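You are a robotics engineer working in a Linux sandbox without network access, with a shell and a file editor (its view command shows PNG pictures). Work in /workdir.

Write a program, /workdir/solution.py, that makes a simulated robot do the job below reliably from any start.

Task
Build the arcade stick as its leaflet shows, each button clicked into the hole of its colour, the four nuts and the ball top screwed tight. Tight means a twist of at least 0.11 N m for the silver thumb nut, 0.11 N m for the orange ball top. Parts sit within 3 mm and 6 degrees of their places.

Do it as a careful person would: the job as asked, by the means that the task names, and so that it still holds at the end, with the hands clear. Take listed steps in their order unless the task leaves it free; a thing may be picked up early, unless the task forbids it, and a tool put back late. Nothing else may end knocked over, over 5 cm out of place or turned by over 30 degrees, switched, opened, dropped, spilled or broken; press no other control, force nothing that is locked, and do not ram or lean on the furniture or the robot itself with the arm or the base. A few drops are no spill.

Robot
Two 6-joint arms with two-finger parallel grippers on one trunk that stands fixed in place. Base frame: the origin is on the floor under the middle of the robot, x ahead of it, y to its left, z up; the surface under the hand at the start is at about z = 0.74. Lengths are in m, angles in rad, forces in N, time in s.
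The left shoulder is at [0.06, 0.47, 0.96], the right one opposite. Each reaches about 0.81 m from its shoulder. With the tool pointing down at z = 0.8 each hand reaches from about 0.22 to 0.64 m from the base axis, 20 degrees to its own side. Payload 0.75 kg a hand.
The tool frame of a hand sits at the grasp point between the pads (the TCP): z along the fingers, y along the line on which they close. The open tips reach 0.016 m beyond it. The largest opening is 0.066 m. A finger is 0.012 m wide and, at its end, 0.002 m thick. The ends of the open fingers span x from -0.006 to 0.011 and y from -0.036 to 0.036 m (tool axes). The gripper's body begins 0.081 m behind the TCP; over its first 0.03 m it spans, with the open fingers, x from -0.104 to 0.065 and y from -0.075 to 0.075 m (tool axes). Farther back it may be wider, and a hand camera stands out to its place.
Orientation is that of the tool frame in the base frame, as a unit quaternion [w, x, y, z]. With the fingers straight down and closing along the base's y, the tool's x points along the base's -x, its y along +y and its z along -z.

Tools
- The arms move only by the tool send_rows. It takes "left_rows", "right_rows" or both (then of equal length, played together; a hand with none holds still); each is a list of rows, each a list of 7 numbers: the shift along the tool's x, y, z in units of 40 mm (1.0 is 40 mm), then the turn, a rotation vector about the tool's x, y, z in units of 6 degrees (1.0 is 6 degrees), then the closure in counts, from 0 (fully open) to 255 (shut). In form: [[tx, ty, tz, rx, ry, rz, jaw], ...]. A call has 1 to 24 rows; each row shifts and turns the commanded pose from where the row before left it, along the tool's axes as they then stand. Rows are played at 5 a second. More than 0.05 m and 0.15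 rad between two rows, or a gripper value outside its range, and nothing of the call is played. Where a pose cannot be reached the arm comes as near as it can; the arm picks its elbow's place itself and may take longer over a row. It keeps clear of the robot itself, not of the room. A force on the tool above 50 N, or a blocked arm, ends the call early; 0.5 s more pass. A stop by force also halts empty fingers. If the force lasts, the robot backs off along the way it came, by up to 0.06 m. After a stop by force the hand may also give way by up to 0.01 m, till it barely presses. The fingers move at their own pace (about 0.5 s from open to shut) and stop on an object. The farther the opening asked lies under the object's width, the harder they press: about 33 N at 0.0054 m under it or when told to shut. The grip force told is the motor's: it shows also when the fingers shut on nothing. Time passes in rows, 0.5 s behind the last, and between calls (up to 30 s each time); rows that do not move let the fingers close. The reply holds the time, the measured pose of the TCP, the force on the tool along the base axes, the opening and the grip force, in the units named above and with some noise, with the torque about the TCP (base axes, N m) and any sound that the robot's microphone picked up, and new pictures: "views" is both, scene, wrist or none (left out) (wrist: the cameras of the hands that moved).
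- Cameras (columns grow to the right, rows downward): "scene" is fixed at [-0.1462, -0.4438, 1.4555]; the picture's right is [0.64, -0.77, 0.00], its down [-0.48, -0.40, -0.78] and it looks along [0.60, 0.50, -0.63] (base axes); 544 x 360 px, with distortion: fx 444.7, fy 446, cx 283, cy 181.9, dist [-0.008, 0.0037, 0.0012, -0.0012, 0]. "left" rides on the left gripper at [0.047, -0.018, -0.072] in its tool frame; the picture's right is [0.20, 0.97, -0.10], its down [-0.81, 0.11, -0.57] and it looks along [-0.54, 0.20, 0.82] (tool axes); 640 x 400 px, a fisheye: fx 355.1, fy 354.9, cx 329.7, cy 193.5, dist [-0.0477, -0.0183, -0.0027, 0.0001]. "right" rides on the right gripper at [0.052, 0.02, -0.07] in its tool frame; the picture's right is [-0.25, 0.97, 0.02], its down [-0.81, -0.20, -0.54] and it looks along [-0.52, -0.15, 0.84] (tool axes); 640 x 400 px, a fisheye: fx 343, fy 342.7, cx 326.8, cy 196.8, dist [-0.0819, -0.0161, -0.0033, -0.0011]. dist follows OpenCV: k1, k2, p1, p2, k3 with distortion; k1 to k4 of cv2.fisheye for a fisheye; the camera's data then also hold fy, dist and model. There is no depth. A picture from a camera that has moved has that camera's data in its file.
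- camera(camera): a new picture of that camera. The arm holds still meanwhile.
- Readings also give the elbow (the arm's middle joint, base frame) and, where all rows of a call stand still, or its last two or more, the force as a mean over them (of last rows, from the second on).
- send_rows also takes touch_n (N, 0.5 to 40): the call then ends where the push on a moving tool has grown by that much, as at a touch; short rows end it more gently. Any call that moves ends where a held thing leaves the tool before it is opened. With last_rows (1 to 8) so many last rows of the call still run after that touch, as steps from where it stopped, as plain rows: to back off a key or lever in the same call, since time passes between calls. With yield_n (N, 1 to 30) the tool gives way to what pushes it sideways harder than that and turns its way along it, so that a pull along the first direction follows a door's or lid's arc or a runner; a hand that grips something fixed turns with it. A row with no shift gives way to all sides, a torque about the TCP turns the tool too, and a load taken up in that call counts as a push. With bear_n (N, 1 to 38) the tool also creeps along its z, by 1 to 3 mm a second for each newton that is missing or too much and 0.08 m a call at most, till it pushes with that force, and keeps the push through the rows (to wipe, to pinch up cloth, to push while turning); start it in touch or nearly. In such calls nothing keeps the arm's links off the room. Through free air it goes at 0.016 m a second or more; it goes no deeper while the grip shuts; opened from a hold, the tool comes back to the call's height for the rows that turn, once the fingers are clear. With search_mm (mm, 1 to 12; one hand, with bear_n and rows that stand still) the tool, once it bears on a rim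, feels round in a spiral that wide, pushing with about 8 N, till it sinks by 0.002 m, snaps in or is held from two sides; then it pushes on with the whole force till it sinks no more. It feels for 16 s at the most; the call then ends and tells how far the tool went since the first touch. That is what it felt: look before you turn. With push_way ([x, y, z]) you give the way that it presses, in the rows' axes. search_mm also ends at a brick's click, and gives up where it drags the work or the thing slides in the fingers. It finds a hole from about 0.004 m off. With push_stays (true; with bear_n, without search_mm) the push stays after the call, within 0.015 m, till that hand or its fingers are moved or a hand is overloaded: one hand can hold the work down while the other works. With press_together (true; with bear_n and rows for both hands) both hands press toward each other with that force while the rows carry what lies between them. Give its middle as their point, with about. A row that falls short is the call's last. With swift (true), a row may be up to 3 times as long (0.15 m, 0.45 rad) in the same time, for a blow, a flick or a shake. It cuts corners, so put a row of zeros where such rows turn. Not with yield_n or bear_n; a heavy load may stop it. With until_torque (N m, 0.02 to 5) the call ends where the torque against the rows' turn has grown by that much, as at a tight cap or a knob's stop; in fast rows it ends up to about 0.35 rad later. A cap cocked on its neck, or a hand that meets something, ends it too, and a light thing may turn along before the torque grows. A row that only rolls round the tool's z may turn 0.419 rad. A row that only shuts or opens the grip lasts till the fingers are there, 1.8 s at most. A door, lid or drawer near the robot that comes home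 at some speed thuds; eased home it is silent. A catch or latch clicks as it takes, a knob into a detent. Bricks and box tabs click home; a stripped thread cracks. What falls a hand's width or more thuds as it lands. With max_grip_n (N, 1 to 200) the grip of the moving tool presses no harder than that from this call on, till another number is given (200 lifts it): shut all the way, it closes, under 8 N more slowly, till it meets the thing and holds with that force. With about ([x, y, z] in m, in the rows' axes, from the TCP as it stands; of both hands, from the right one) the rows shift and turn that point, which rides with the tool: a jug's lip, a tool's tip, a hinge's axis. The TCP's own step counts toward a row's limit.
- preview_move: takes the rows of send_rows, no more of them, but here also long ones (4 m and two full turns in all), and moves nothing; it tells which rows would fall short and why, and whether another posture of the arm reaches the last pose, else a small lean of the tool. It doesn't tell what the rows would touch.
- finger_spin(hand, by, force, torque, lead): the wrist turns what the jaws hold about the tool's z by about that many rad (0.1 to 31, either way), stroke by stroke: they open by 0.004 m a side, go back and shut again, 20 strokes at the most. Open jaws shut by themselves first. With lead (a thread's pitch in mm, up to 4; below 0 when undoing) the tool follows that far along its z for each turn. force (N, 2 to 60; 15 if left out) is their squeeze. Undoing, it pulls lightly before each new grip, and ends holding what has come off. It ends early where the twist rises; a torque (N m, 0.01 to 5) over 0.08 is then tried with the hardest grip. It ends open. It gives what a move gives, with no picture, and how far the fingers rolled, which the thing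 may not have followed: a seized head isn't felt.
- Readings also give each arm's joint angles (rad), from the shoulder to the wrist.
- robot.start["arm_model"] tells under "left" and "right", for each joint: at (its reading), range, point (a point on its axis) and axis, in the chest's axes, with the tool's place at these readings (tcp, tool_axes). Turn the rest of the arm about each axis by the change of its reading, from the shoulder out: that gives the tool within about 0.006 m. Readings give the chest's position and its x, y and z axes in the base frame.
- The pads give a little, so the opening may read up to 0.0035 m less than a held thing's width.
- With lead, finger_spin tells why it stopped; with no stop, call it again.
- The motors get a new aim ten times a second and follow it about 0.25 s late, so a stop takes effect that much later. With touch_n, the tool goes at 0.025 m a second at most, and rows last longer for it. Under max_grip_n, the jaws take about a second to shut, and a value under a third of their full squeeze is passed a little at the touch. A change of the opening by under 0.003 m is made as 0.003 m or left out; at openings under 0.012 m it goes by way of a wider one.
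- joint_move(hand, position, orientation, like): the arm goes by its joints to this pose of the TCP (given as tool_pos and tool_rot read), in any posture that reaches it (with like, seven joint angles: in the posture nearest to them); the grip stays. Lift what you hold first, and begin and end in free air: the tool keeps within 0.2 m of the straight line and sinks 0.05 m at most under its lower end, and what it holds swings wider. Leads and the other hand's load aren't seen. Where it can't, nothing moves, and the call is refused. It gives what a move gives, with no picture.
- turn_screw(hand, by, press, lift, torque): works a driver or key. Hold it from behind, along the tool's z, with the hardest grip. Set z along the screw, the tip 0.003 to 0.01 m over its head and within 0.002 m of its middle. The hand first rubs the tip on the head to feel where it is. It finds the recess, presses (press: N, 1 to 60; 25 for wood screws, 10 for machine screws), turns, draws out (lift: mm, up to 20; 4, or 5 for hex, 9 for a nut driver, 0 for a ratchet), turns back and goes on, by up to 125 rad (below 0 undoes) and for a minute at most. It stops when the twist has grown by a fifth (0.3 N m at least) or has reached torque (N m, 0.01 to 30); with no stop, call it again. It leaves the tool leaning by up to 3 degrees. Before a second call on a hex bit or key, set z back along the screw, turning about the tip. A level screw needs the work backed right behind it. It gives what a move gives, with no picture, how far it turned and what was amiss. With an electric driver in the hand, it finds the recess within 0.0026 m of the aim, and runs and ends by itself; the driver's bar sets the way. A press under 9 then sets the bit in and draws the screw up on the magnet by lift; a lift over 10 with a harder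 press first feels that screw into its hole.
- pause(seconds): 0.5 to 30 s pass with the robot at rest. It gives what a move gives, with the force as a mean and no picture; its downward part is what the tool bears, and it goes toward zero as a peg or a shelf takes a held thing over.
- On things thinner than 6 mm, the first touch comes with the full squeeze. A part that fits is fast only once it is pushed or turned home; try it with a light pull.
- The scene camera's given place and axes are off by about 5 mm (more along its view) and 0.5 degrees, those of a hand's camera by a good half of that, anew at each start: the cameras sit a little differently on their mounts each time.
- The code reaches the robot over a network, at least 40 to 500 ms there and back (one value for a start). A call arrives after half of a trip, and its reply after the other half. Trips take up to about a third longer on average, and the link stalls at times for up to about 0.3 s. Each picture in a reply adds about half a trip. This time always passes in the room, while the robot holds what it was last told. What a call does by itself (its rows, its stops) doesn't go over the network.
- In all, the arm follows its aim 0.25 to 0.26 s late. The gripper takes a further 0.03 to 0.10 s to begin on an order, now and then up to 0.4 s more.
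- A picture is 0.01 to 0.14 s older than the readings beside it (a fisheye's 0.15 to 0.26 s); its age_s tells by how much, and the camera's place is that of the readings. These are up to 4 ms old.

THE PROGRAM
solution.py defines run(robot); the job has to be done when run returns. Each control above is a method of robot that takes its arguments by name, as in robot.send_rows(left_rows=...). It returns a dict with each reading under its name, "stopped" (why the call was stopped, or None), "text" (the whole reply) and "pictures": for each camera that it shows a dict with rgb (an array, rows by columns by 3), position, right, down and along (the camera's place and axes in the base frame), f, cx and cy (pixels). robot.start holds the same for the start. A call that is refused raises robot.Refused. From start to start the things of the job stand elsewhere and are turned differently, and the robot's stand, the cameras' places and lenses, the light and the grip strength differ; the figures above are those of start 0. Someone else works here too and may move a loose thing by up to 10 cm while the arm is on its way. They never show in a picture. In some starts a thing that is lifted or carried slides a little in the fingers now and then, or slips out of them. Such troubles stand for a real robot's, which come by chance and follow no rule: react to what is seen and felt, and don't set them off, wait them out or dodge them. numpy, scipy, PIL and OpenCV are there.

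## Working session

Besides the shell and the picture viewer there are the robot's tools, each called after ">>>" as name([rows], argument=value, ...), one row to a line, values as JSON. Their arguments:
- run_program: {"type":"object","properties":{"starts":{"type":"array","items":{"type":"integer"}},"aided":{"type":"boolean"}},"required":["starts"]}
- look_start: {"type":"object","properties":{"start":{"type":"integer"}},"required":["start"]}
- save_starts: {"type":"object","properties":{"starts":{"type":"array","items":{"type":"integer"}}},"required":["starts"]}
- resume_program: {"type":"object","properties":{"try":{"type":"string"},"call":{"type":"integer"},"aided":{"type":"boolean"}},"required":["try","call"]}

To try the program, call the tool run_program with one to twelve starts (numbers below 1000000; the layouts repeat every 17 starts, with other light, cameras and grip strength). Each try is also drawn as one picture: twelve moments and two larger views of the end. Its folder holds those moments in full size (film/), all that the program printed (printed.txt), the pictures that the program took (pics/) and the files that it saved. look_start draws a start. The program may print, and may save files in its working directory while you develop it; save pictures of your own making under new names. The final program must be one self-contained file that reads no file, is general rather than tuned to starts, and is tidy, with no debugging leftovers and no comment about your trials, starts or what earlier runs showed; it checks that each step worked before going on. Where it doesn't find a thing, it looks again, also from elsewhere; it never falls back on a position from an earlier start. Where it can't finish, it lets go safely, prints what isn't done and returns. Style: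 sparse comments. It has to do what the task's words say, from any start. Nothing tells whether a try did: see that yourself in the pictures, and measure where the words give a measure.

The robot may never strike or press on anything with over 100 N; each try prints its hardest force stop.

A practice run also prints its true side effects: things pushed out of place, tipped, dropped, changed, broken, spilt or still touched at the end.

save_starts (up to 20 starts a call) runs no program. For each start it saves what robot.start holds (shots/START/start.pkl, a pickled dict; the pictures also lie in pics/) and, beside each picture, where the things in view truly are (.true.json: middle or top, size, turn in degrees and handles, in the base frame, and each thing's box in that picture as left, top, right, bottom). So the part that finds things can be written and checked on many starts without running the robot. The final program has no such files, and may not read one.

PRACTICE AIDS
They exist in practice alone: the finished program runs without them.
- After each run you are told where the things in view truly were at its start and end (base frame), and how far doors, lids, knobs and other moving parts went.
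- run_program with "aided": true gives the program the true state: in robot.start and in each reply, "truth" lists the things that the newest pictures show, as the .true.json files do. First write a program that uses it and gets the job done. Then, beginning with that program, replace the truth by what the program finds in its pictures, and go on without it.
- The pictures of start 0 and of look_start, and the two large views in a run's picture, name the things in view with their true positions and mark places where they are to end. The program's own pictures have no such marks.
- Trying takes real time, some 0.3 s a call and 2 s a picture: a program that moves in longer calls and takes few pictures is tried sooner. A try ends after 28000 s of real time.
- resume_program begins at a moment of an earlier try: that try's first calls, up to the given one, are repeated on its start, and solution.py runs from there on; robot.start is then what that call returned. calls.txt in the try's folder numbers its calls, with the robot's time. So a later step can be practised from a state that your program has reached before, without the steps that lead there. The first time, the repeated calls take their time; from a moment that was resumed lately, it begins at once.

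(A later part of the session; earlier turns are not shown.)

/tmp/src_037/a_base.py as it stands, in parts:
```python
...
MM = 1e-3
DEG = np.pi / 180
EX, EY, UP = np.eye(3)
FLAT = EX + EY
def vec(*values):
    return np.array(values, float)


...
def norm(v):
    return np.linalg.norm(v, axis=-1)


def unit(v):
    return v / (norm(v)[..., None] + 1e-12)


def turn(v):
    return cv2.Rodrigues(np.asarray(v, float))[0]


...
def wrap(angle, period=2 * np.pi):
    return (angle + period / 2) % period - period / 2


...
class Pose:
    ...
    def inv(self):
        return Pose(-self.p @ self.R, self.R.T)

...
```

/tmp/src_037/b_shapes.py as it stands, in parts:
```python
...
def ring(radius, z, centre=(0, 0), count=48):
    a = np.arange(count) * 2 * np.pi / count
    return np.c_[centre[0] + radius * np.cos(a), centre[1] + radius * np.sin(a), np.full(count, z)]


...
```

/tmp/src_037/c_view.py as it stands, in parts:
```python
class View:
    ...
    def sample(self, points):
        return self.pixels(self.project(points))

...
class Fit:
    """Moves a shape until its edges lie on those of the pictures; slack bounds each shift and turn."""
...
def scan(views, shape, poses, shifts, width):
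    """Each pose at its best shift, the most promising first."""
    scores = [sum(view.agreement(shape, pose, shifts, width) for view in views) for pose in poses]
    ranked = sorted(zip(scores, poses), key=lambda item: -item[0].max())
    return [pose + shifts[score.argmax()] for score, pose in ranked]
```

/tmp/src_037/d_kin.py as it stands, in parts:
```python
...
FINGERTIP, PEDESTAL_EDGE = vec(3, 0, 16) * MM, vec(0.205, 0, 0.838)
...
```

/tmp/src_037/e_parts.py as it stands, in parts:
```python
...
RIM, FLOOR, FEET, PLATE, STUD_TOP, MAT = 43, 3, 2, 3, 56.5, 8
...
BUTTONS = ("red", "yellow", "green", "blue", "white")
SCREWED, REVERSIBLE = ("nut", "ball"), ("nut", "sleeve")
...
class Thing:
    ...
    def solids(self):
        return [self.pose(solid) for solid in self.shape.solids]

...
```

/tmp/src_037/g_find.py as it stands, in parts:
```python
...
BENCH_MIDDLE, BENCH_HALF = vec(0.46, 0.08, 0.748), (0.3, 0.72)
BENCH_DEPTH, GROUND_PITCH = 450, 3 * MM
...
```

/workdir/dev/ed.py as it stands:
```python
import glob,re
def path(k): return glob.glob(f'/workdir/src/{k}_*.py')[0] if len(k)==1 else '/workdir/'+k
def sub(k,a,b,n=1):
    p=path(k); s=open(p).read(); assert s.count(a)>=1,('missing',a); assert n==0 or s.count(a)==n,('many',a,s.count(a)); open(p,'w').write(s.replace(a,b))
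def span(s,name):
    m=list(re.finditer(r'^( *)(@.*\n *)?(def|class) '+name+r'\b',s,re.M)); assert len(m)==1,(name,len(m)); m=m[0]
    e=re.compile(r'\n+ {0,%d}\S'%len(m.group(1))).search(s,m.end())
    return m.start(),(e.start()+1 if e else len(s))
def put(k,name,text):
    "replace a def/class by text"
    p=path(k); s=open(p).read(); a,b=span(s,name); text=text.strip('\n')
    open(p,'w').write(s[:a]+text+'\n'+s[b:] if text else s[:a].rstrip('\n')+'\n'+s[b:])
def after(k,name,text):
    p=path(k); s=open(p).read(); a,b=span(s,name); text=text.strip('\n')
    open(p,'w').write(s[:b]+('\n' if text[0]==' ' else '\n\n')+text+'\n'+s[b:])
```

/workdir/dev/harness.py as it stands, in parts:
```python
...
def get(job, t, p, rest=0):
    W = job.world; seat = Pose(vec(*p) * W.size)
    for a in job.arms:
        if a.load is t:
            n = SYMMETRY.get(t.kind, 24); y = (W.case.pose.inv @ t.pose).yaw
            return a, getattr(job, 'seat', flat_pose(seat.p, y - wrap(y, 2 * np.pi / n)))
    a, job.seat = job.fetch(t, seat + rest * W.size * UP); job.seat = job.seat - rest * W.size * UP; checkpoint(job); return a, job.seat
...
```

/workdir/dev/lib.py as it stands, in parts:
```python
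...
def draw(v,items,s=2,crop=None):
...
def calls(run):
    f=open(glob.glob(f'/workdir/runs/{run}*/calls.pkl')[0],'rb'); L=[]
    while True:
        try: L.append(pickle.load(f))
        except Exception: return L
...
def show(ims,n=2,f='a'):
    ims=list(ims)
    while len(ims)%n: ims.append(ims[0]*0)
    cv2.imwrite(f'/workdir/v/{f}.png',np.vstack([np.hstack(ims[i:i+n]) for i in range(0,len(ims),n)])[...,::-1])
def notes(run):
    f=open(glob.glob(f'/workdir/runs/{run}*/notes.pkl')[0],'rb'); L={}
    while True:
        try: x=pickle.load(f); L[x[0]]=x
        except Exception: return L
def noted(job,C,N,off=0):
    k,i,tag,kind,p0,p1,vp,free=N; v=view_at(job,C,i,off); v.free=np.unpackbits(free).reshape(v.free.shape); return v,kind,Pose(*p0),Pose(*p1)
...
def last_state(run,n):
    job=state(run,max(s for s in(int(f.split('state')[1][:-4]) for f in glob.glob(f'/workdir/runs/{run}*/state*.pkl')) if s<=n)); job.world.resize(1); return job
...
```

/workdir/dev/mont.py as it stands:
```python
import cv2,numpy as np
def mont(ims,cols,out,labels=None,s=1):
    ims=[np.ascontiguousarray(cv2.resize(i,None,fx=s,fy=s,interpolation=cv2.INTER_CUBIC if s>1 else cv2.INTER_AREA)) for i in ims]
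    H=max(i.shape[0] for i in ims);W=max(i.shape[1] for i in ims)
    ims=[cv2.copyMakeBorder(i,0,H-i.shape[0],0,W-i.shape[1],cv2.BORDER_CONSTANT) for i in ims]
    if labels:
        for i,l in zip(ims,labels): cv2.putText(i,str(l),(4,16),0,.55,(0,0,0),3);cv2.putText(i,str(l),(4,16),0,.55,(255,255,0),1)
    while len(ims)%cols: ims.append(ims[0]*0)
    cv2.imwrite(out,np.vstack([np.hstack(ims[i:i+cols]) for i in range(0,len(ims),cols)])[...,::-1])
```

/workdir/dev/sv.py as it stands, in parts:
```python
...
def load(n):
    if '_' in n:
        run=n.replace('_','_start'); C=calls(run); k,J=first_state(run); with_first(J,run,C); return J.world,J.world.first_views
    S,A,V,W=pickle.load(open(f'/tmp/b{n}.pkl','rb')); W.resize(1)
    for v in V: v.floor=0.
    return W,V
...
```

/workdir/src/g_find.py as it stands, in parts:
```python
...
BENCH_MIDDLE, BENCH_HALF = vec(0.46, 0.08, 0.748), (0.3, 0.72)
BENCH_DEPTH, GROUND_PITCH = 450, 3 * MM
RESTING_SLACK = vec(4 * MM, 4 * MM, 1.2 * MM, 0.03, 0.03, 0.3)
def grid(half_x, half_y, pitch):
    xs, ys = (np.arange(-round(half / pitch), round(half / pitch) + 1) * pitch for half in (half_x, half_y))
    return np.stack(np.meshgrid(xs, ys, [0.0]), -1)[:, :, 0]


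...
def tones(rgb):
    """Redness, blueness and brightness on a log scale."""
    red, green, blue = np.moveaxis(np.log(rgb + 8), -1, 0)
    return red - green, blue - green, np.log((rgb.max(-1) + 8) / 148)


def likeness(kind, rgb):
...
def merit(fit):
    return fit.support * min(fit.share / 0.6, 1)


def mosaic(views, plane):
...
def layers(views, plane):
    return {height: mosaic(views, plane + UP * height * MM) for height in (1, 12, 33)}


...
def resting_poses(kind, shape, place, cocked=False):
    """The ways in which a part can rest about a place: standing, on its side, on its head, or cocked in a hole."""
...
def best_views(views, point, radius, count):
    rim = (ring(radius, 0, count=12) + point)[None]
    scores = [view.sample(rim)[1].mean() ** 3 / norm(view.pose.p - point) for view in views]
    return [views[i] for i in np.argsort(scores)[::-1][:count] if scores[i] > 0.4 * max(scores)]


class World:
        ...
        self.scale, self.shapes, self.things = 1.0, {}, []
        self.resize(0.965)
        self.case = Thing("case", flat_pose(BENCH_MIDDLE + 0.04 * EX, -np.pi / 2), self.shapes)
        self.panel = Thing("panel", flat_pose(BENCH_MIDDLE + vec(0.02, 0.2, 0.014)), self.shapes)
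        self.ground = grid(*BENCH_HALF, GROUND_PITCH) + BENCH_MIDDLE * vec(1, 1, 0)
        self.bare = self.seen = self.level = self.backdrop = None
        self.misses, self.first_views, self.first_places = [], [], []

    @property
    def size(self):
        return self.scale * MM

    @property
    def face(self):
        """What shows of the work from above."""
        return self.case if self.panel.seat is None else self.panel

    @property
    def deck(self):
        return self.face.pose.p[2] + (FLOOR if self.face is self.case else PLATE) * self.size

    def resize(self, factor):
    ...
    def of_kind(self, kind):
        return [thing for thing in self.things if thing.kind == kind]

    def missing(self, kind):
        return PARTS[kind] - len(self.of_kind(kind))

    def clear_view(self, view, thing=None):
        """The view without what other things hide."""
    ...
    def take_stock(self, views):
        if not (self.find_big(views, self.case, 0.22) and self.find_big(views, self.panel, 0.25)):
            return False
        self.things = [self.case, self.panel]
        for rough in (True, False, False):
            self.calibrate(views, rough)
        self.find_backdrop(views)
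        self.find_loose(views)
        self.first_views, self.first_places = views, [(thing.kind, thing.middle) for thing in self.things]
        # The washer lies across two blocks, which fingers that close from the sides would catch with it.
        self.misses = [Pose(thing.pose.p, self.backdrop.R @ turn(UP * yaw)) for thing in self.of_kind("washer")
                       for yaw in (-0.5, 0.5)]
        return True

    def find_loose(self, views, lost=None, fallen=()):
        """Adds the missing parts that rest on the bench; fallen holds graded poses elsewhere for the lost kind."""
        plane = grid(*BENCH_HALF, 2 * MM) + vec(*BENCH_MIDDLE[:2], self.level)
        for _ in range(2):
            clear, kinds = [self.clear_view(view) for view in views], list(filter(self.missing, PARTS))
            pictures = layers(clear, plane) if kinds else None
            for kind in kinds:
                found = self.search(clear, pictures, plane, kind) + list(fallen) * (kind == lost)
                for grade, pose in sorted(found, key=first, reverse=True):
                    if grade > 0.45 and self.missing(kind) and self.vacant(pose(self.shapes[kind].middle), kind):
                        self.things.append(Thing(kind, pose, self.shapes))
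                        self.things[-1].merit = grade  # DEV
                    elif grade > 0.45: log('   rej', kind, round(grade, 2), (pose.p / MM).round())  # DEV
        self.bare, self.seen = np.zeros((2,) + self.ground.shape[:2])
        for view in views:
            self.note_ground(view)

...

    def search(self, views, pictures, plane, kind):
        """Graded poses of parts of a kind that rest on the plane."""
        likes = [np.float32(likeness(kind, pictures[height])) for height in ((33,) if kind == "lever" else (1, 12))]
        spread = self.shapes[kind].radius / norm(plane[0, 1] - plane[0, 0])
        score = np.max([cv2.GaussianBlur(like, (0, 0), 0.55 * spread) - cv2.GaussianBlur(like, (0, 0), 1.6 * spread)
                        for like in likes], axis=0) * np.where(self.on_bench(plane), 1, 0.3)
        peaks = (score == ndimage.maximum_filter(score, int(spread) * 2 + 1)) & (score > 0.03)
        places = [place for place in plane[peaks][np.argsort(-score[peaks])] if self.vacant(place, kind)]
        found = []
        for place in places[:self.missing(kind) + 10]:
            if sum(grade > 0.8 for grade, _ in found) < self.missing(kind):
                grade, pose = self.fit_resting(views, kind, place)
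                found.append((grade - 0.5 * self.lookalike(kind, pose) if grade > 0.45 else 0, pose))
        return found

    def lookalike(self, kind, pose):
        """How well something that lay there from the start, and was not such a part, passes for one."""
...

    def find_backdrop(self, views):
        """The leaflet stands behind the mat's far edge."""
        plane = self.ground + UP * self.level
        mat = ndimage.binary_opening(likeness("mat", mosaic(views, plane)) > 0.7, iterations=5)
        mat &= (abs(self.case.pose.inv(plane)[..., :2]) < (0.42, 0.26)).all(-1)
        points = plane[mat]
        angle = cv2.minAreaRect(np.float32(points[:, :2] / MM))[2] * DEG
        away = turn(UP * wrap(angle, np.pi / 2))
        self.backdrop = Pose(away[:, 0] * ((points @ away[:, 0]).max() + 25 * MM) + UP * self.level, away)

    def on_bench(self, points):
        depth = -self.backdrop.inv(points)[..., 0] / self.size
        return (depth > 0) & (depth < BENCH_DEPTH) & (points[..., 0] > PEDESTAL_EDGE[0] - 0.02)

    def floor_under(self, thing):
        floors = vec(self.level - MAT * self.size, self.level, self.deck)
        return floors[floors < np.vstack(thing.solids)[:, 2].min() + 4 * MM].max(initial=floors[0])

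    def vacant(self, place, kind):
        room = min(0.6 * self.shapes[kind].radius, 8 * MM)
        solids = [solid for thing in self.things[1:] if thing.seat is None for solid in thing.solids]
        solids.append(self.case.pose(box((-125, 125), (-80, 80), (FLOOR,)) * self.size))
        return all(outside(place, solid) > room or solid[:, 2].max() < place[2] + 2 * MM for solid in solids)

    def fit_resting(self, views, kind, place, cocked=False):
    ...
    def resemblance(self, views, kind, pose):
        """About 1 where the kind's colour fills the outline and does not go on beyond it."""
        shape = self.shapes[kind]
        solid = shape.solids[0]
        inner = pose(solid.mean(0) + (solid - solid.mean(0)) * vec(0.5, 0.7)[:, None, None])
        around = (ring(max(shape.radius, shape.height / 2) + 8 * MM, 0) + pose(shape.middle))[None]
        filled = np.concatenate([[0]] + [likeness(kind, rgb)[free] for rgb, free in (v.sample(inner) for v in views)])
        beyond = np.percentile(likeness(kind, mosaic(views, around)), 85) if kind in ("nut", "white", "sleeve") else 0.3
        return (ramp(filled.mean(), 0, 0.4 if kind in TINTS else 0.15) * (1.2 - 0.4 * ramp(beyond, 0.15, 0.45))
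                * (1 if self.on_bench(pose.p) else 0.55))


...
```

```bash
cd /workdir/dev && export OMP_NUM_THREADS=1; sed -i 's/for v in V: v.floor=0\./for v in V: v.floor=0.; v.rgb=np.float32(v.rgb)/' sv.py
cat > svall.sh <<'EOF'
cd /workdir/dev; export OMP_NUM_THREADS=1
timeout 570 python3 sv.py 102 103 104 105 106 107 108 109 034_119 034_121 036_116 036_128 > /tmp/p1 2>&1 &  timeout 570 python3 sv.py 110 111 112 113 114 115 117 118 037_120 037_130 037_135 037_145 > /tmp/p2 2>&1; wait; cat /tmp/p1 /tmp/p2 | tail -30
EOF
bash svall.sh
```

```text
102 L0 [-20. -44.] [14. 18.] [] sleeve 0.87@-12,-8 vs 0.72_@8,-73
103 L1 [-19. -44.] [13. 19.] [] nut 0.60@-19,0
104 L2 [-19. -45.] [15. 18.] [] 
105 L3 [-21. -42.] [13. 15.] ['blue', 'nut'] blue_ 0.77@-11,-38 | sleeve 0.90@-20,-19 vs 0.70_@8,-10 | nut_ 0.55@-20,-1
106 L4 [-18. -43.] [ 9. 10.] [] 
107 L5 [-20. -38.] [14. 14.] [] sleeve 0.93@-11,-15 vs 0.73_@3,-61
108 L6 [-20. -42.] [14. 20.] ['green'] sleeve 0.85@-19,20 vs 0.62_@-2,-61
109 L7 [-19. -42.] [13. 22.] [] sleeve 0.93@-14,-7 vs 0.75_@7,-73
034_119 L0 [-20. -44.] [14. 18.] [] sleeve 0.93@-12,-8 vs 0.77_@8,-73
034_121 L2 [-19. -45.] [15. 18.] [] 
036_116 L14 [-20. -41.] [13. 21.] [] sleeve 0.90@-18,-3 vs 0.71_@7,-75
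036_128 L9 [-19. -40.] [ 8. 20.] ['white'] washer 0.60@-14,-2 | white_ 0.71@-7,-40
110 L8 [-20. -37.] [13. 18.] [] sleeve 0.92@-19,17 vs 0.73_@0,-61 | nut 0.89@-11,0 vs 1.03_@15,-36
111 L9 [-19. -39.] [ 8. 20.] ['white'] washer 0.60@-14,-2 | white_ 0.74@-7,-38 | sleeve 0.89@-18,6 vs 0.69_@7,-73
112 L10 [-19. -41.] [12. 14.] ['white'] white_ 0.74@-2,-41 | sleeve 0.93@-17,9 vs 0.70_@8,8
113 L11 [-22. -39.] [13. 13.] ['red', 'green', 'white', 'sleeve'] red_ 0.80@-21,-29 | green_ 0.79@0,-37 | white_ 0.72@-21,-22 | sleeve_ 1.00@-20,-7 vs 0.58_@15,-61 | nut 0.69@-13,12 vs 0.60_@14,-18
114 L12 [-19. -39.] [13. 14.] [] sleeve 0.85@-17,14 vs 0.73_@7,-74
115 L13 [-19. -42.] [14. 14.] [] sleeve 0.90@-18,-14 vs 0.69_@0,-61
117 L15 [-21. -42.] [14. 13.] ['sleeve'] sleeve_ 1.12@-21,-6 vs 0.70_@8,-10
118 L16 [-19. -36.] [15. 13.] [] sleeve 0.77@-19,-12 vs 0.51_@7,-74
037_120 L1 [-19. -44.] [13. 19.] [] washer 0.61@-14,-2 | sleeve 0.87@-19,19 vs 0.72_@0,-60
037_130 L11 [-22. -74.] [13. 13.] ['red', 'green', 'white', 'sleeve'] red_ 0.80@-21,-29 | green_ 0.79@0,-37 | white_ 0.73@-21,-23 vs 0.48_@14,-17 | sleeve_ 0.68@7,-73 vs 1.03_@-21,-7 | nut 0.71@-16,12 vs 0.53_@14,-18
037_135 L16 [-19. -36.] [15. 13.] ['red'] red_ 0.53@-8,-20 | sleeve 0.76@-18,-11 vs 0.68_@7,-75
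037_145 L9 [-19. -39.] [ 8. 20.] ['white'] white_ 0.82@-7,-38 | sleeve 0.91@-18,6 vs 0.71_@7,-74
```

```bash
cd /workdir/dev && export OMP_NUM_THREADS=1; cat > t3.py <<'EOF'
from sv import *
ims=[]
for n,kind,x,y in (('105','sleeve',8.5,-10.5),('110','nut',15.5,-36.5),('037_130','sleeve',-21,-7.5),('037_135','red',-8.5,-20.5),('113','nut',14.5,-18.5)):
    W,V=load(n); place=(W.case.pose.p+W.backdrop.R@vec(x,y,0)/100)*FLAT+UP*W.level; W.things=W.things[:2]; V=[W.clear_view(v) for v in V]
    g,p=W.fit_resting(V,kind,place); print(n,g,p.p,W.backdrop.inv(p.p)/MM)
    ims+=[draw(v,[(W.shapes[kind],p)],2,(p.p,60)) for v in (best_views(V,p.p,.01,5)*5)[:5]]
    if n=='037_130':
        plane=grid(*BENCH_HALF,2*MM)+vec(*BENCH_MIDDLE[:2],W.level); P=layers(V,plane); spread=W.shapes[kind].radius/.002
        likes=[np.float32(likeness(kind,P[h])) for h in (1,12)]
        score = np.max([cv2.GaussianBlur(like, (0, 0), 0.55 * spread) - cv2.GaussianBlur(like, (0, 0), 1.6 * spread) for like in likes], axis=0) * np.where(W.on_bench(plane), 1, 0.3)
        peaks = (score == ndimage.maximum_filter(score, int(spread) * 2 + 1)) & (score > 0.03); o=np.argsort(-score[peaks])[:30]
        print([((q[:2]*1000).round().tolist(),round(float(s),2)) for q,s in zip(plane[peaks][o],score[peaks][o])])
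        cv2.imwrite('/workdir/v/b.png',np.vstack([P[1].transpose(1,0,2)[::-1,::-1],np.dstack([likes[0].T[::-1,::-1]*255]*3)])[...,::-1].repeat(2,0).repeat(2,1))
show(ims,5)
EOF
python3 t3.py
```

```text
105 0.6928348629923312 [0.59 0.01 0.74] [-102.07   86.07    5.62]
110 0.5274211590412607 [ 0.61 -0.34  0.74] [ -36.94 -298.45  -10.13]
037_130 1.0302116354359634 [0.25 0.16 0.74] [-400.19  129.25   -2.05]
[([578.0, 64.0], 0.54), ([578.0, 98.0], 0.52), ([650.0, -328.0], 0.48), ([680.0, -324.0], 0.47), ([636.0, -330.0], 0.47), ([588.0, -336.0], 0.47), ([712.0, -320.0], 0.46), ([606.0, -334.0], 0.46), ([460.0, 452.0], 0.46), ([694.0, -322.0], 0.45), ([470.0, 454.0], 0.45), ([438.0, 448.0], 0.44), ([418.0, 444.0], 0.44), ([388.0, 438.0], 0.43), ([400.0, 440.0], 0.43), ([500.0, 460.0], 0.43), ([630.0, -444.0], 0.41), ([622.0, -440.0], 0.39), ([316.0, 434.0], 0.38), ([632.0, -458.0], 0.38), ([366.0, 436.0], 0.37), ([520.0, -526.0], 0.33), ([526.0, -534.0], 0.32), ([348.0, 434.0], 0.32), ([274.0, 166.0], 0.28), ([260.0, 164.0], 0.27), ([538.0, -614.0], 0.26), ([544.0, -626.0], 0.26), ([326.0, 226.0], 0.26), ([510.0, -554.0], 0.26)]
037_135 0.5148224448570679 [ 0.45 -0.05  0.77] [-289.42  -64.16   26.65]
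113 0.2801409475161865 [0.62 0.11 0.74] [-41.69  31.78  -0.01][ WARN:0@2.455] global loadsave.cpp:1063 imwrite_ Unsupported depth image for selected encoder is fallbacked to CV_8U.
```

View /workdir/v/a.png

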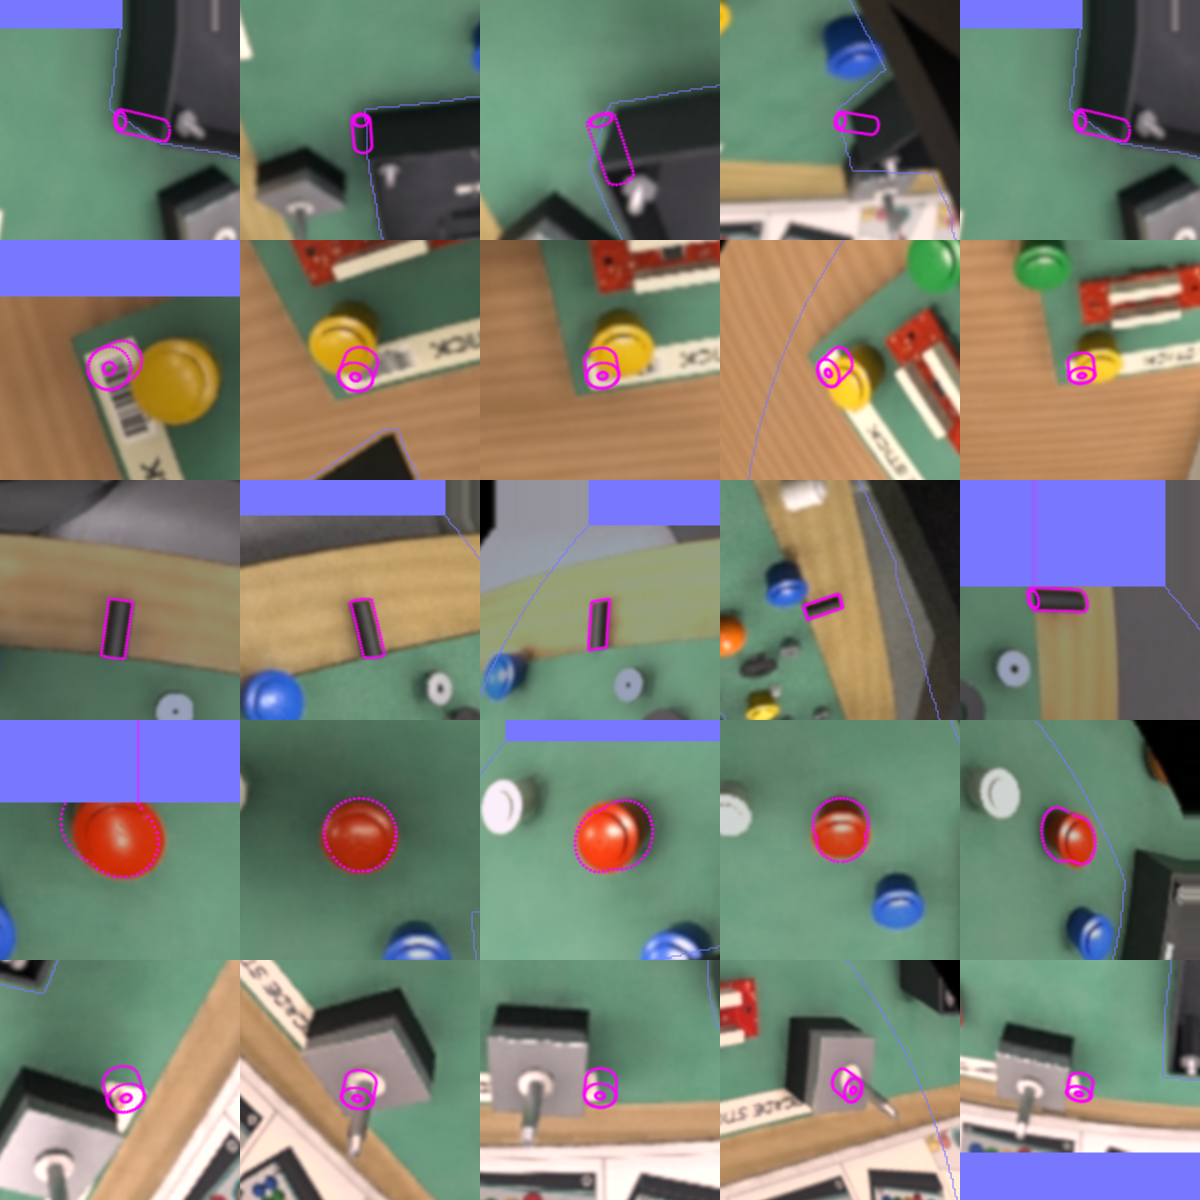

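View /workdir/v/b.png

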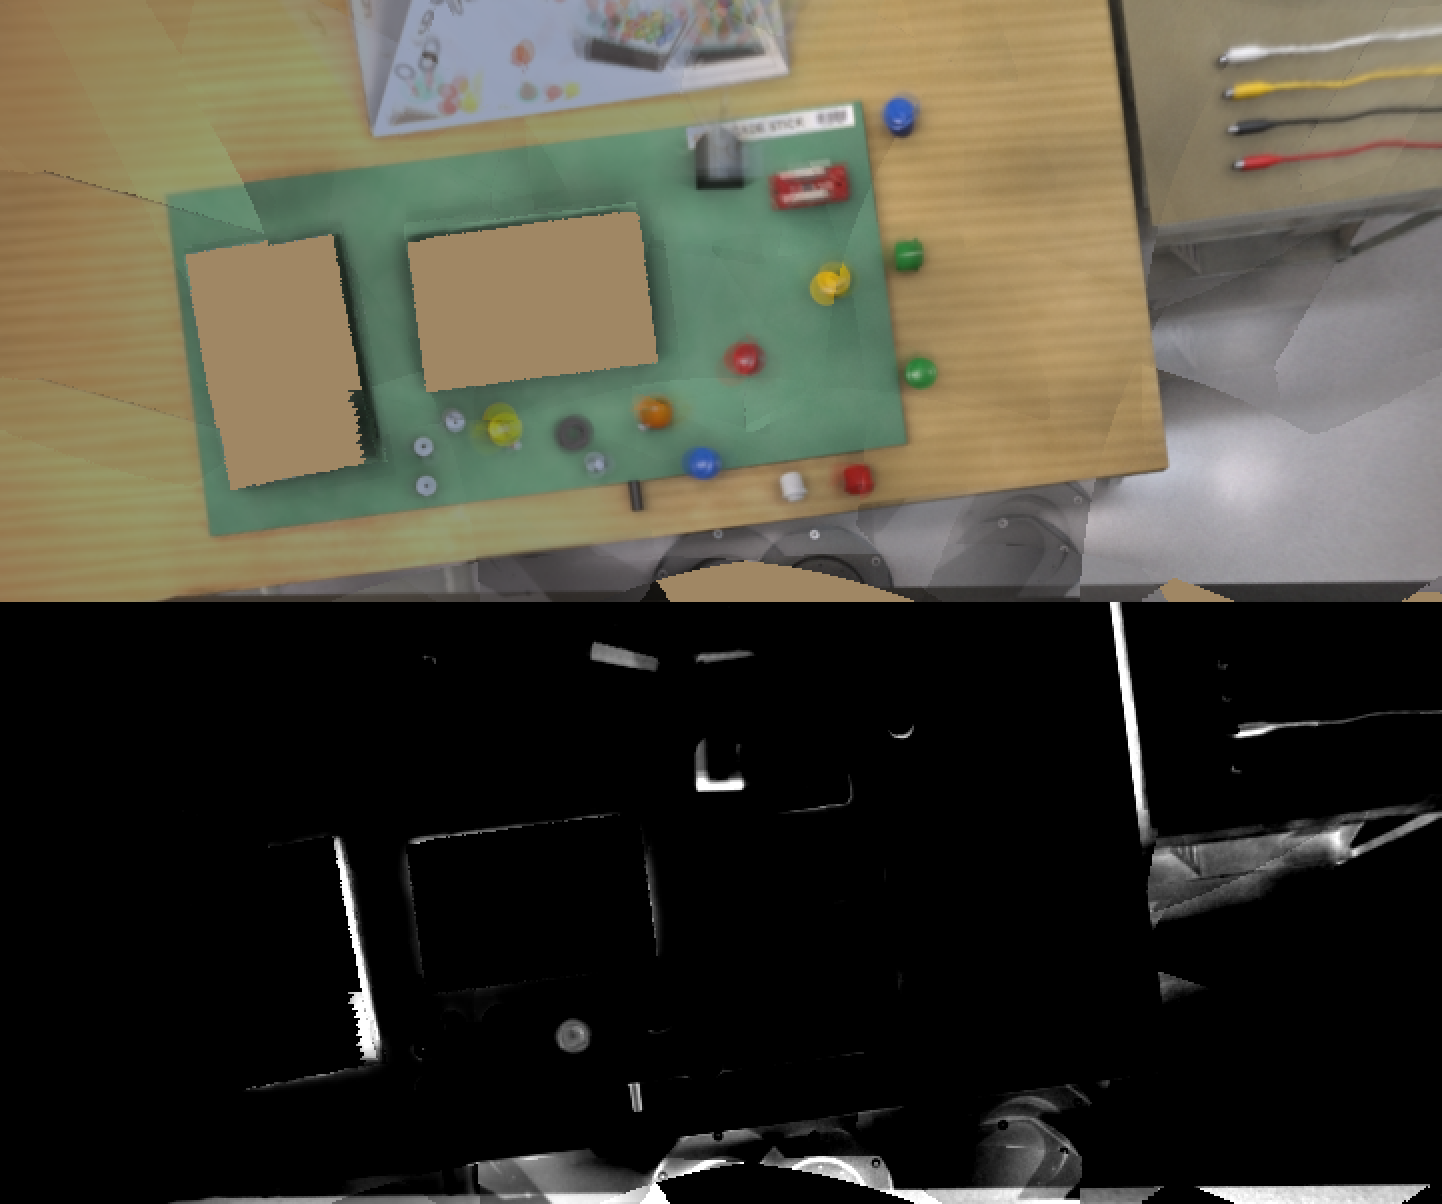

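```bash
cd /workdir && cat > /tmp/e2.py <<'EOF'
import sys; sys.path.insert(0,'/workdir/dev')
from ed import *
put('g','search','''
    def search(self, views, pictures, plane, kind):
        """Graded poses of parts of a kind that rest on the plane."""
        shape, pitch = self.shapes[kind], norm(plane[0, 1] - plane[0, 0])
        score = np.max([blobs(likeness(kind, pictures[height]), shape.radius / pitch, shape.span / pitch)
                        for height in ((33,) if kind == "lever" else (1, 12))], axis=0) * np.where(self.on_bench(plane), 1, 0.2)
        peaks = (score == ndimage.maximum_filter(score, int(shape.radius / pitch) * 2 + 1)) & (score > 0.03)
        places = [place for place in plane[peaks][np.argsort(-score[peaks])] if self.vacant(place, kind)]
        found = []
        for place in places[:self.missing(kind) + 16]:
            if sum(grade > 0.8 for grade, _ in found) < self.missing(kind):
                grade, pose = self.fit_resting(views, kind, place)
                found.append((grade - 0.5 * self.lookalike(kind, pose) if grade > 0.45 else 0, pose))
        return found
''')
after('g','layers','''
def blobs(picture, radius, span):
    """High where a patch of about this radius stands out and does not run on as a line beyond span."""
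    patch, beyond = (cv2.GaussianBlur(np.float32(picture), (0, 0), width * radius) for width in (0.55, 1.6))
    for shift in ring(span, 0, count=32)[:16, :2].round().astype(int):
        beyond = np.maximum(beyond, 0.85 * np.minimum(np.roll(patch, shift, (0, 1)), np.roll(patch, -shift, (0, 1))))
    return patch - beyond
''')
sub('g','around = (ring(max(shape.radius, shape.height / 2) + 8 * MM, 0) + pose(shape.middle))[None]','around = (ring(shape.span, 0) + pose(shape.middle))[None]')
sub('g','''                for grade, pose in sorted(found, key=first, reverse=True):
                    if grade > 0.45 and self.missing(kind) and self.vacant(pose(self.shapes[kind].middle), kind):
                        self.things.append(Thing(kind, pose, self.shapes))
                        self.things[-1].merit = grade  # DEV
''','''                for grade, pose in sorted(found, key=first, reverse=True):
                    thing = Thing(kind, pose, self.shapes)
                    if grade > 0.45 and self.missing(kind) and self.vacant(thing.foot, kind):
                        self.things.append(thing)
                        thing.merit = grade  # DEV
''')
sub('e','''    @property
    def toppled(self):''','''    @property
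    def foot(self):
        return self.middle * FLAT + UP * np.vstack(self.solids)[:, 2].min()

    @property
    def toppled(self):''')
sub('g','floors[floors < np.vstack(thing.solids)[:, 2].min() + 4 * MM]','floors[floors < thing.foot[2] + 4 * MM]')
put('g','find_backdrop','''
    def find_backdrop(self, views):
        """The leaflet stands behind the middle of the mat's far edge."""
        plane = self.ground + UP * self.level
        mat = ndimage.binary_opening(likeness("mat", mosaic(views, plane)) > 0.7, iterations=5)
        mat &= (abs(self.case.pose.inv(plane)[..., :2]) < (0.42, 0.26)).all(-1)
        angle = cv2.minAreaRect(np.float32(plane[mat][:, :2] / MM))[2] * DEG
        away = turn(UP * wrap(angle, np.pi / 2))
        depth, across, _ = (plane[mat] @ away).T
        self.backdrop = Pose(away @ vec(depth.max() + 25 * MM, (across.min() + across.max()) / 2, self.level), away)
''')
put('g','on_bench','''
    def on_bench(self, points):
        depth, across, _ = np.moveaxis(-self.backdrop.inv(points) / self.size, -1, 0)
        return (depth > 0) & (depth < BENCH_DEPTH) & (abs(across) < BENCH_END) & (points[..., 0] > PEDESTAL_EDGE[0] - 0.02)
''')
sub('g','BENCH_DEPTH, GROUND_PITCH = 450, 3 * MM','BENCH_DEPTH, BENCH_END, GROUND_PITCH = 450, 580, 3 * MM')
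sub('g','''    return [views[i] for i in np.argsort(scores)[::-1][:count] if scores[i] > 0.4 * max(scores)]''',
'''    return [views[i] for rank, i in enumerate(np.argsort(scores)[::-1][:count]) if scores[i] > 0.1 * rank * max(scores)]''')
EOF
python3 /tmp/e2.py; grep -n "radius\b.*=\|self.height\|self.middle" src/b_shapes.py
```

```text
8:def ring(radius, z, centre=(0, 0), count=48):
26:def round_edge(radius, z, contrast, centre=(0, 0), count=32, facing=UP):
65:        self.radius, self.height = norm(points[:, :2]).max(), points[:, 2].max()
66:        self.middle = UP * self.height / 2
```

```bash
cd /workdir && sed -n 55,119p src/b_shapes.py
```

```text
class Shape:
    """The edges by which a thing is seen: its lines and the outline of its convex solids."""

    def __init__(self, size, solids=(), lines=(), outline=None, count=60, tint=None, well=None, blinds=()):
        self.solids = [s * size for s in solids]
        self.blinds = [np.array([b.min(0) + 0.1, b.max(0) - 0.1]) * size for b in blinds]
        self.lines = np.vstack([np.zeros((0, 4, 3)), *lines]) * vec(size, 1, 1, 1)[:, None]
        self.outline, self.count, self.tint = outline, count, tint
        points = np.vstack(self.solids or [self.lines[:, 0]])
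        self.radius, self.height = norm(points[:, :2]).max(), points[:, 2].max()
        self.middle = UP * self.height / 2
        self.well = None if well is None else vec(*well) * size

    def edges(self, eye):
        points, facing = self.lines[:, 0], self.lines[:, 3]
        sight = unit(eye - points)
        shown = (sight * facing).sum(1) >= 0.2 * norm(facing)
        if self.well is not None:
            at_rim = points + sight * (self.well[2] - points[:, 2:]) / np.maximum(sight[:, 2:], 0.01)
            shown &= (abs(at_rim) < self.well - 2 * MM)[:, :2].all(1) | (abs(points) > self.well - 0.1 * MM).any(1)
        for corners in self.blinds:
            passage = (corners[:, None] - points) / (sight + 1e-9)
            shown &= np.maximum(passage.min(0).max(1), 0) > passage.max(0).min(1)
        rows = self.lines[shown]
        if self.outline is not None:
            rows = np.vstack([rows, self.silhouette(eye)])
        return rows[:, 0], rows[:, 1], rows[:, 2]

    def silhouette(self, eye):
        axes = turn_onto(UP, unit(eye - self.solids[0].mean(0)))
        hulls = []
        for solid in self.solids:
            c = (solid - eye) @ axes
            flat = c[:, :2] / np.maximum(-c[:, 2:], 1e-3)
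            order = cv2.convexHull(flat.astype(np.float32), returnPoints=False).ravel()
            order = np.r_[order, order[0]]
            hulls.append((solid[order], flat[order]))
        spacing = max(norm(np.diff(corner, axis=0)).sum() for corner, _ in hulls) / self.count
        points, tangents = [], []
        for corner, flat in hulls:
            side = np.diff(corner, axis=0)
            arc = np.r_[0, np.cumsum(norm(np.cross(side, unit(corner[1:] - eye))) + 1e-9)]
            at = np.arange(spacing / 2, arc[-1], spacing)
            k = np.searchsorted(arc, at) - 1
            p = corner[k] + side[k] * ((at - arc[k]) / np.diff(arc)[k])[:, None]
            c = (p - eye) @ axes
            xy = c[:, :2] / np.maximum(-c[:, 2:], 1e-3)
            shown = np.ones(len(p), bool)
            for _, other in hulls:
                if other is not flat:
                    d, rel = np.diff(other, axis=0), xy[:, None] - other[:-1]
                    shown &= (d[:, 0] * rel[..., 1] - d[:, 1] * rel[..., 0] < 0).any(1)
            points.append(p[shown])
            tangents.append(side[k][shown])
        return edge_rows(np.vstack(points), np.vstack(tangents), self.outline, 0 * UP)

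    def strength(self, profile, contrast):
        change = profile[:, 4:] - profile[:, :-4]
        if self.tint is not None:
            like = (profile / (profile.sum(-1, keepdims=True) + 30)) @ self.tint
            drop = ndimage.uniform_filter1d(like[:, :-4] - like[:, 4:], 5, axis=1)
            return np.sqrt(norm(change) * 300 * np.maximum(drop, 0))
        signed = (change * contrast[:, None]).sum(-1)
        return np.where(contrast.any(1)[:, None], signed, norm(change) / 1.7)
```

```bash
cd /workdir && export OMP_NUM_THREADS=1; cat > /tmp/e3.py <<'EOF'
import sys; sys.path.insert(0,'/workdir/dev')
from ed import *
sub('b','''        self.middle = UP * self.height / 2
''','''        self.middle, self.span = UP * self.height / 2, max(self.radius, self.height / 2) + 8 * MM
''')
EOF
python3 /tmp/e3.py; cd dev; cat > t4.py <<'EOF'
from sv import *
import lib
for n in sys.argv[1:]:
  W,V0=load(n); T=W.things[2:]; W.things=W.things[:2]; V=[W.clear_view(v) for v in V0]; out=[]
  for t in T:
    kind=t.kind
    if kind not in BUTTONS+REVERSIBLE: continue
    shape=W.shapes[kind]; place=t.middle*FLAT+UP*W.level
    views = best_views(V, place + UP * 12 * MM, min(shape.radius, 0.02), 4); pitch = max(shape.radius / 10, 1.8 * MM)
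    shifts = np.vstack([grid(6 * pitch, 6 * pitch, pitch).reshape(-1, 3) + UP * z * W.size for z in (-MAT, -MAT / 2, 0)]); G=[]
    for poses in resting_poses(kind, shape, place):
        fits=[Fit(views, shape, pose, RESTING_SLACK, (6, 4, 2)) for pose in scan(views, shape, poses, shifts, 0.8 * pitch)[:2]]
        f=max(fits,key=merit); G.append((merit(f)*W.resemblance(views,kind,f.pose),(Thing(kind,f.pose,W.shapes).foot[2]-W.level)/MM))
    s=sorted(G)
    if s[-1][0]-s[-2][0]<.15 or s[-1][0]<.7: out.append(kind+' '+'/'.join(f'{g:.2f}({z:.0f})' for g,z in G))
  print(n,' | '.join(out),flush=True)
EOF
(python3 t4.py 034_119 034_121 036_116 036_128 105 108 > /tmp/p1 2>&1 & python3 t4.py 037_120 037_130 037_135 037_145 112 117 > /tmp/p2 2>&1; wait); cat /tmp/p1 /tmp/p2
```

```text
034_119 
034_121 
036_116 
036_128 
105 green 0.66(-0)/0.36(-3)/0.42(-1) | nut 0.55(-7)/0.54(-5)
108 green 0.69(-8)/0.52(-10)/0.46(-10)
037_120 nut 0.63(-1)/0.16(-8)
037_130 sleeve 0.26(2)/0.37(-3) | nut 0.71(-1)/0.58(-2)
037_135 red 0.54(2)/0.08(1)/0.45(-0) | red 0.47(0)/0.08(0)/0.53(-2)
037_145 
112 
117 
```

```bash
cd /workdir/dev && export OMP_NUM_THREADS=1; cat > t5.py <<'EOF'
from sv import *
for n in sys.argv[1:]:
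  W,V0=load(n); out=[]
  for kind in ('red','ball','yellow','green','blue'):
    t=W.of_kind(kind)[0]; solid=t.shape.solids[0]; inner=t.pose(solid.mean(0)+(solid-solid.mean(0))*vec(.5,.7)[:,None,None]); s=kind[:3]
    for side in 'lr':
        vs=best_views([v for v in V0 if v.arm.side[0]==side],t.middle,.02,3)
        px=np.vstack([rgb[f] for rgb,f in(v.sample(inner) for v in vs)])
        s+=' %.1f,%.1f:%.1f'%(*np.median(tones(px),1)[:2],likeness(kind,px).mean())
    out.append(s)
  print(n[-3:],' | '.join(out),flush=True)
EOF
(python3 t5.py 102 103 104 105 106 107 108 109 034_119 034_121 036_116 036_128 > /tmp/p1 2>&1 & python3 t5.py 110 111 112 113 114 115 117 118 037_120 037_130 037_135 037_145 > /tmp/p2 2>&1; wait); cat /tmp/p1 /tmp/p2
cat > t6.py <<'EOF'
from sv import *
W,V=load('105'); t=[t for t in W.of_kind('nut') if norm((W.backdrop.R.T@(t.middle-W.case.pose.p))[:2]-(-.2,-.01))<.02][0]; print(t.middle,t.pose.tilt)
show([draw(v,[],4,(t.middle,30)) for v in (best_views(V,t.middle,.01,5)*5)[:5]],5)
import json
for s in (3,20,37):
    T={}
    for f in glob.glob(f'/workdir/shots/{s}/pics/*.true.json'):
        d=json.load(open(f)); d=d if isinstance(d,list) else d.get('things',d)
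        for t in d: T[(t['name'],tuple(t['centre']))]=t
    print([(t['centre'],t.get('tilt')) for t in T.values() if 'nut' in t['name']])
EOF
python3 t6.py
```

```text
102 red 0.9,0.1:1.0 1.1,-0.0:0.9 | bal 0.8,-0.7:0.6 0.6,-1.2:0.8 | yel 0.2,-0.8:0.7 -0.0,-1.2:0.9 | gre -0.7,-0.7:0.9 -0.9,-0.7:0.8 | blu -0.4,0.5:1.0 -0.6,0.6:1.0
103 red 0.7,-0.1:1.0 1.2,-0.2:0.9 | bal 0.3,-0.2:0.1 0.8,-1.1:0.9 | yel 0.1,-0.8:0.8 0.2,-1.1:0.9 | gre -0.3,-0.4:0.1 -0.7,-0.5:0.8 | blu -0.3,0.4:0.9 -0.5,0.5:0.9
104 red 0.7,-0.3:0.8 1.2,-0.5:0.7 | bal 0.6,-0.6:0.6 0.7,-0.9:0.8 | yel 0.1,-1.2:0.9 0.1,-1.4:0.9 | gre -0.8,-0.5:0.9 -0.8,-0.6:0.9 | blu -0.3,0.5:1.0 -0.5,0.6:1.0
105 red 0.8,-0.2:0.9 1.2,-0.3:1.0 | bal 0.9,-1.1:0.8 0.8,-0.8:0.8 | yel 0.2,-1.4:1.0 0.2,-1.6:0.9 | gre -0.2,-0.3:0.0 -0.9,-0.6:0.9 | blu -0.3,0.6:1.0 -0.5,0.7:1.0
106 red 0.6,-0.1:0.8 1.1,-0.0:0.9 | bal 0.4,-0.5:0.4 0.6,-0.9:0.8 | yel 0.0,-0.5:0.3 0.0,-0.7:0.6 | gre -0.4,-0.4:0.1 -0.8,-0.7:0.9 | blu -0.5,0.5:0.9 -0.6,0.5:0.9
107 red 1.0,-0.2:1.0 1.3,-0.2:1.0 | bal 0.7,-1.0:0.8 0.7,-1.1:0.8 | yel 0.2,-1.2:0.9 0.1,-1.0:0.9 | gre -0.5,-0.5:0.7 -0.8,-0.7:0.9 | blu -0.5,0.5:1.0 -0.6,0.6:0.9
108 red 1.1,-0.0:1.0 1.2,-0.1:1.0 | bal 0.8,-1.0:0.8 0.7,-1.1:0.9 | yel 0.2,-0.9:0.9 0.2,-1.4:0.9 | gre -0.3,-0.5:0.2 -0.8,-0.6:0.9 | blu -0.3,0.4:0.9 -0.6,0.6:1.0
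109 red 1.2,0.0:0.9 1.3,-0.2:1.0 | bal 0.3,-0.1:0.3 0.8,-1.0:0.9 | yel 0.2,-0.6:0.5 0.2,-1.4:0.9 | gre -0.6,-0.5:0.7 -0.9,-0.6:0.9 | blu -0.4,0.5:1.0 -0.5,0.7:1.0
119 red 0.7,-0.2:1.0 1.4,-0.0:1.0 | bal 0.5,-0.7:0.7 0.8,-1.1:0.9 | yel 0.1,-0.8:0.8 0.3,-1.5:1.0 | gre -0.7,-0.5:0.9 -0.9,-0.7:0.9 | blu -0.3,0.5:1.0 -0.6,0.6:1.0
121 red 0.7,-0.2:0.9 1.2,-0.3:1.0 | bal 0.7,-0.7:0.6 0.8,-1.0:0.8 | yel 0.2,-1.2:1.0 0.2,-1.4:0.9 | gre -0.8,-0.6:0.9 -0.8,-0.6:0.9 | blu -0.3,0.5:1.0 -0.5,0.6:1.0
116 red 0.8,-0.2:1.0 1.1,-0.0:1.0 | bal 0.8,-1.2:0.8 0.8,-0.7:0.8 | yel 0.1,-0.9:0.9 0.1,-1.1:0.9 | gre -0.5,-0.6:0.6 -0.8,-0.7:0.9 | blu -0.4,0.5:1.0 -0.6,0.5:0.9
128 red 1.1,-0.0:1.0 1.6,0.1:1.0 | bal 0.8,-0.8:0.8 0.9,-1.0:0.8 | yel 0.3,-1.3:1.0 0.4,-1.9:1.0 | gre -0.8,-0.7:0.9 -0.9,-0.8:0.9 | blu -0.6,0.6:1.0 -0.6,0.6:1.0
110 red 1.1,-0.0:1.0 1.4,-0.2:1.0 | bal 0.9,-1.2:0.8 0.9,-1.4:0.9 | yel 0.3,-1.0:1.0 0.3,-1.8:1.0 | gre -0.6,-0.6:0.8 -0.9,-0.7:0.8 | blu -0.6,0.6:1.0 -0.6,0.6:0.9
111 red 0.7,-0.3:0.9 1.1,-0.5:0.5 | bal 0.6,-0.9:0.7 0.6,-1.0:0.8 | yel -0.0,-0.6:0.5 0.0,-0.9:0.8 | gre -0.4,-0.4:0.4 -0.9,-0.6:0.9 | blu -0.5,0.6:1.0 -0.5,0.6:0.9
112 red 1.1,0.1:1.0 1.3,0.1:1.0 | bal 0.8,-0.3:0.3 0.9,-0.9:0.8 | yel 0.2,-0.7:0.6 0.2,-1.3:0.9 | gre -0.5,-0.5:0.6 -0.8,-0.7:0.9 | blu -0.4,0.4:0.8 -0.6,0.6:1.0
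113 red 1.2,0.0:1.0 1.4,-0.1:1.0 | bal 0.8,-1.2:0.9 0.8,-1.2:0.9 | yel 0.2,-0.8:0.8 0.3,-1.5:1.0 | gre -0.5,-0.5:0.6 -0.8,-0.7:0.9 | blu -0.2,0.5:0.9 -0.5,0.6:1.0
114 red 1.1,-0.2:1.0 1.0,-0.2:0.9 | bal 0.7,-0.9:0.8 0.7,-1.0:0.9 | yel 0.1,-1.0:0.9 0.1,-1.1:0.9 | gre -0.8,-0.6:0.9 -0.8,-0.6:0.8 | blu -0.2,0.4:0.9 -0.5,0.6:1.0
Traceback (most recent call last):
  File "/workdir/dev/t5.py", line 8, in <module>
    px=np.vstack([rgb[f] for rgb,f in(v.sample(inner) for v in vs)])
ValueError: need at least one array to concatenate
[0.32 0.14 0.74] 1.5683270634996729
[([0.319, 0.142, 0.738], 90), ([0.332, 0.306, 0.737], 0), ([0.462, 0.282, 0.744], 0), ([0.413, 0.142, 0.744], 0)]
[([0.316, 0.142, 0.738], 90), ([0.332, 0.306, 0.737], 0), ([0.462, 0.282, 0.744], 0), ([0.413, 0.142, 0.744], 0)]
[([0.318, 0.142, 0.738], 90), ([0.332, 0.306, 0.737], 0), ([0.462, 0.282, 0.744], 0), ([0.413, 0.142, 0.744], 0)]
```

View /workdir/v/a.png

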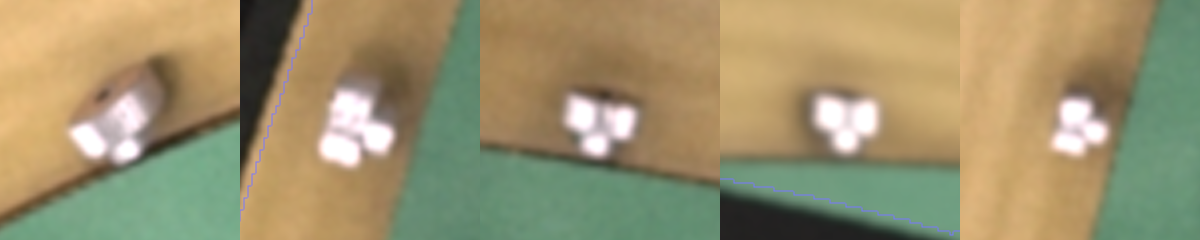

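```bash
cd /workdir/dev && export OMP_NUM_THREADS=1; sed -i 's/        px=np.vstack/        if not vs: continue\n        px=np.vstack/' t5.py; python3 t5.py 115 117 118 037_120 037_130 037_135 037_145
cat > t7.py <<'EOF'
from lib import *
ims=[]
for run in ('037_start145','037_start120','037_start135'):
    C=calls(run); N=notes(run); job=last_state(run,60); L=[]
    for k,n in N.items():
        if n[3]=='nut' and n[2] in('refind','hold'):
            d=n[6][0]-n[5][0]; L.append((unit(d)[2],k))
    for e,k in sorted(L)[:4]:
        v,kind,p0,p1=noted(job,C,N[k]); v.free[:]=1; ims.append(draw(v,[],3,(p1(UP*.007),55))); print(run,k,round(e,2),N[k][2])
show(ims,4)
EOF
python3 t7.py
```

```text
115 red 1.3,-0.2:1.0 | bal 0.7,-1.1:0.8 0.8,-1.2:0.9 | yel 0.2,-1.6:0.9 | gre -0.3,-0.4:0.2 -0.7,-0.6:0.8 | blu -0.2,0.5:1.0 -0.6,0.7:1.0
117 red 1.0,-0.4:0.9 1.4,-0.1:1.0 | bal 0.7,-0.7:0.8 0.8,-0.5:0.6 | yel 0.1,-1.0:1.0 0.2,-1.7:0.9 | gre -0.4,-0.4:0.2 -0.7,-0.6:0.8 | blu -0.1,0.5:1.0 -0.6,0.7:1.0
118 red 0.7,-0.2:0.9 1.2,-0.2:1.0 | bal 0.7,-1.1:0.8 0.6,-0.9:0.8 | yel 0.1,-0.9:0.9 0.1,-1.2:0.9 | gre -0.5,-0.5:0.6 -0.8,-0.6:1.0 | blu -0.5,0.5:1.0 -0.6,0.6:0.9
120 red 0.7,-0.1:0.9 1.3,-0.2:1.0 | bal 0.3,-0.2:0.1 0.7,-1.4:0.9 | yel 0.1,-0.6:0.5 0.2,-1.2:0.9 | gre -0.3,-0.4:0.1 -0.8,-0.6:0.8 | blu -0.4,0.4:1.0 -0.6,0.6:1.0
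130 red 0.8,0.1:0.8 1.3,-0.1:1.0 | bal 0.3,-1.3:0.4 0.7,-1.3:0.9 | yel -0.1,-1.0:0.9 0.2,-1.5:0.9 | gre -0.5,-0.6:0.5 -0.9,-0.7:0.9 | blu -0.3,0.3:0.6 -0.6,0.7:1.0
135 red 0.7,-0.5:0.6 1.2,-0.9:0.2 | bal 0.6,-1.3:0.8 0.5,-1.1:0.7 | yel 0.1,-0.8:0.8 -0.0,-0.8:0.8 | gre -0.6,-0.5:0.8 -0.9,-0.6:1.0 | blu -0.3,0.5:0.9 -0.5,0.6:0.9
145 red 1.1,-0.0:1.0 1.4,0.1:1.0 | bal 0.9,-0.7:0.7 0.9,-0.6:0.7 | yel 0.2,-1.1:1.0 0.3,-1.4:0.9 | gre -0.7,-0.7:0.9 -0.8,-0.8:0.9 | blu -0.3,0.5:1.0 -0.7,0.6:1.0
037_start145 29 0.36 hold
037_start145 24 0.36 hold
037_start145 27 0.36 hold
037_start145 32 0.36 hold
037_start120 28 0.51 hold
037_start120 29 0.52 hold
037_start120 27 0.71 refind
037_start120 24 0.74 hold
037_start135 24 0.52 hold
037_start135 25 0.53 hold
037_start135 23 0.72 refind
037_start135 34 0.8 hold
```

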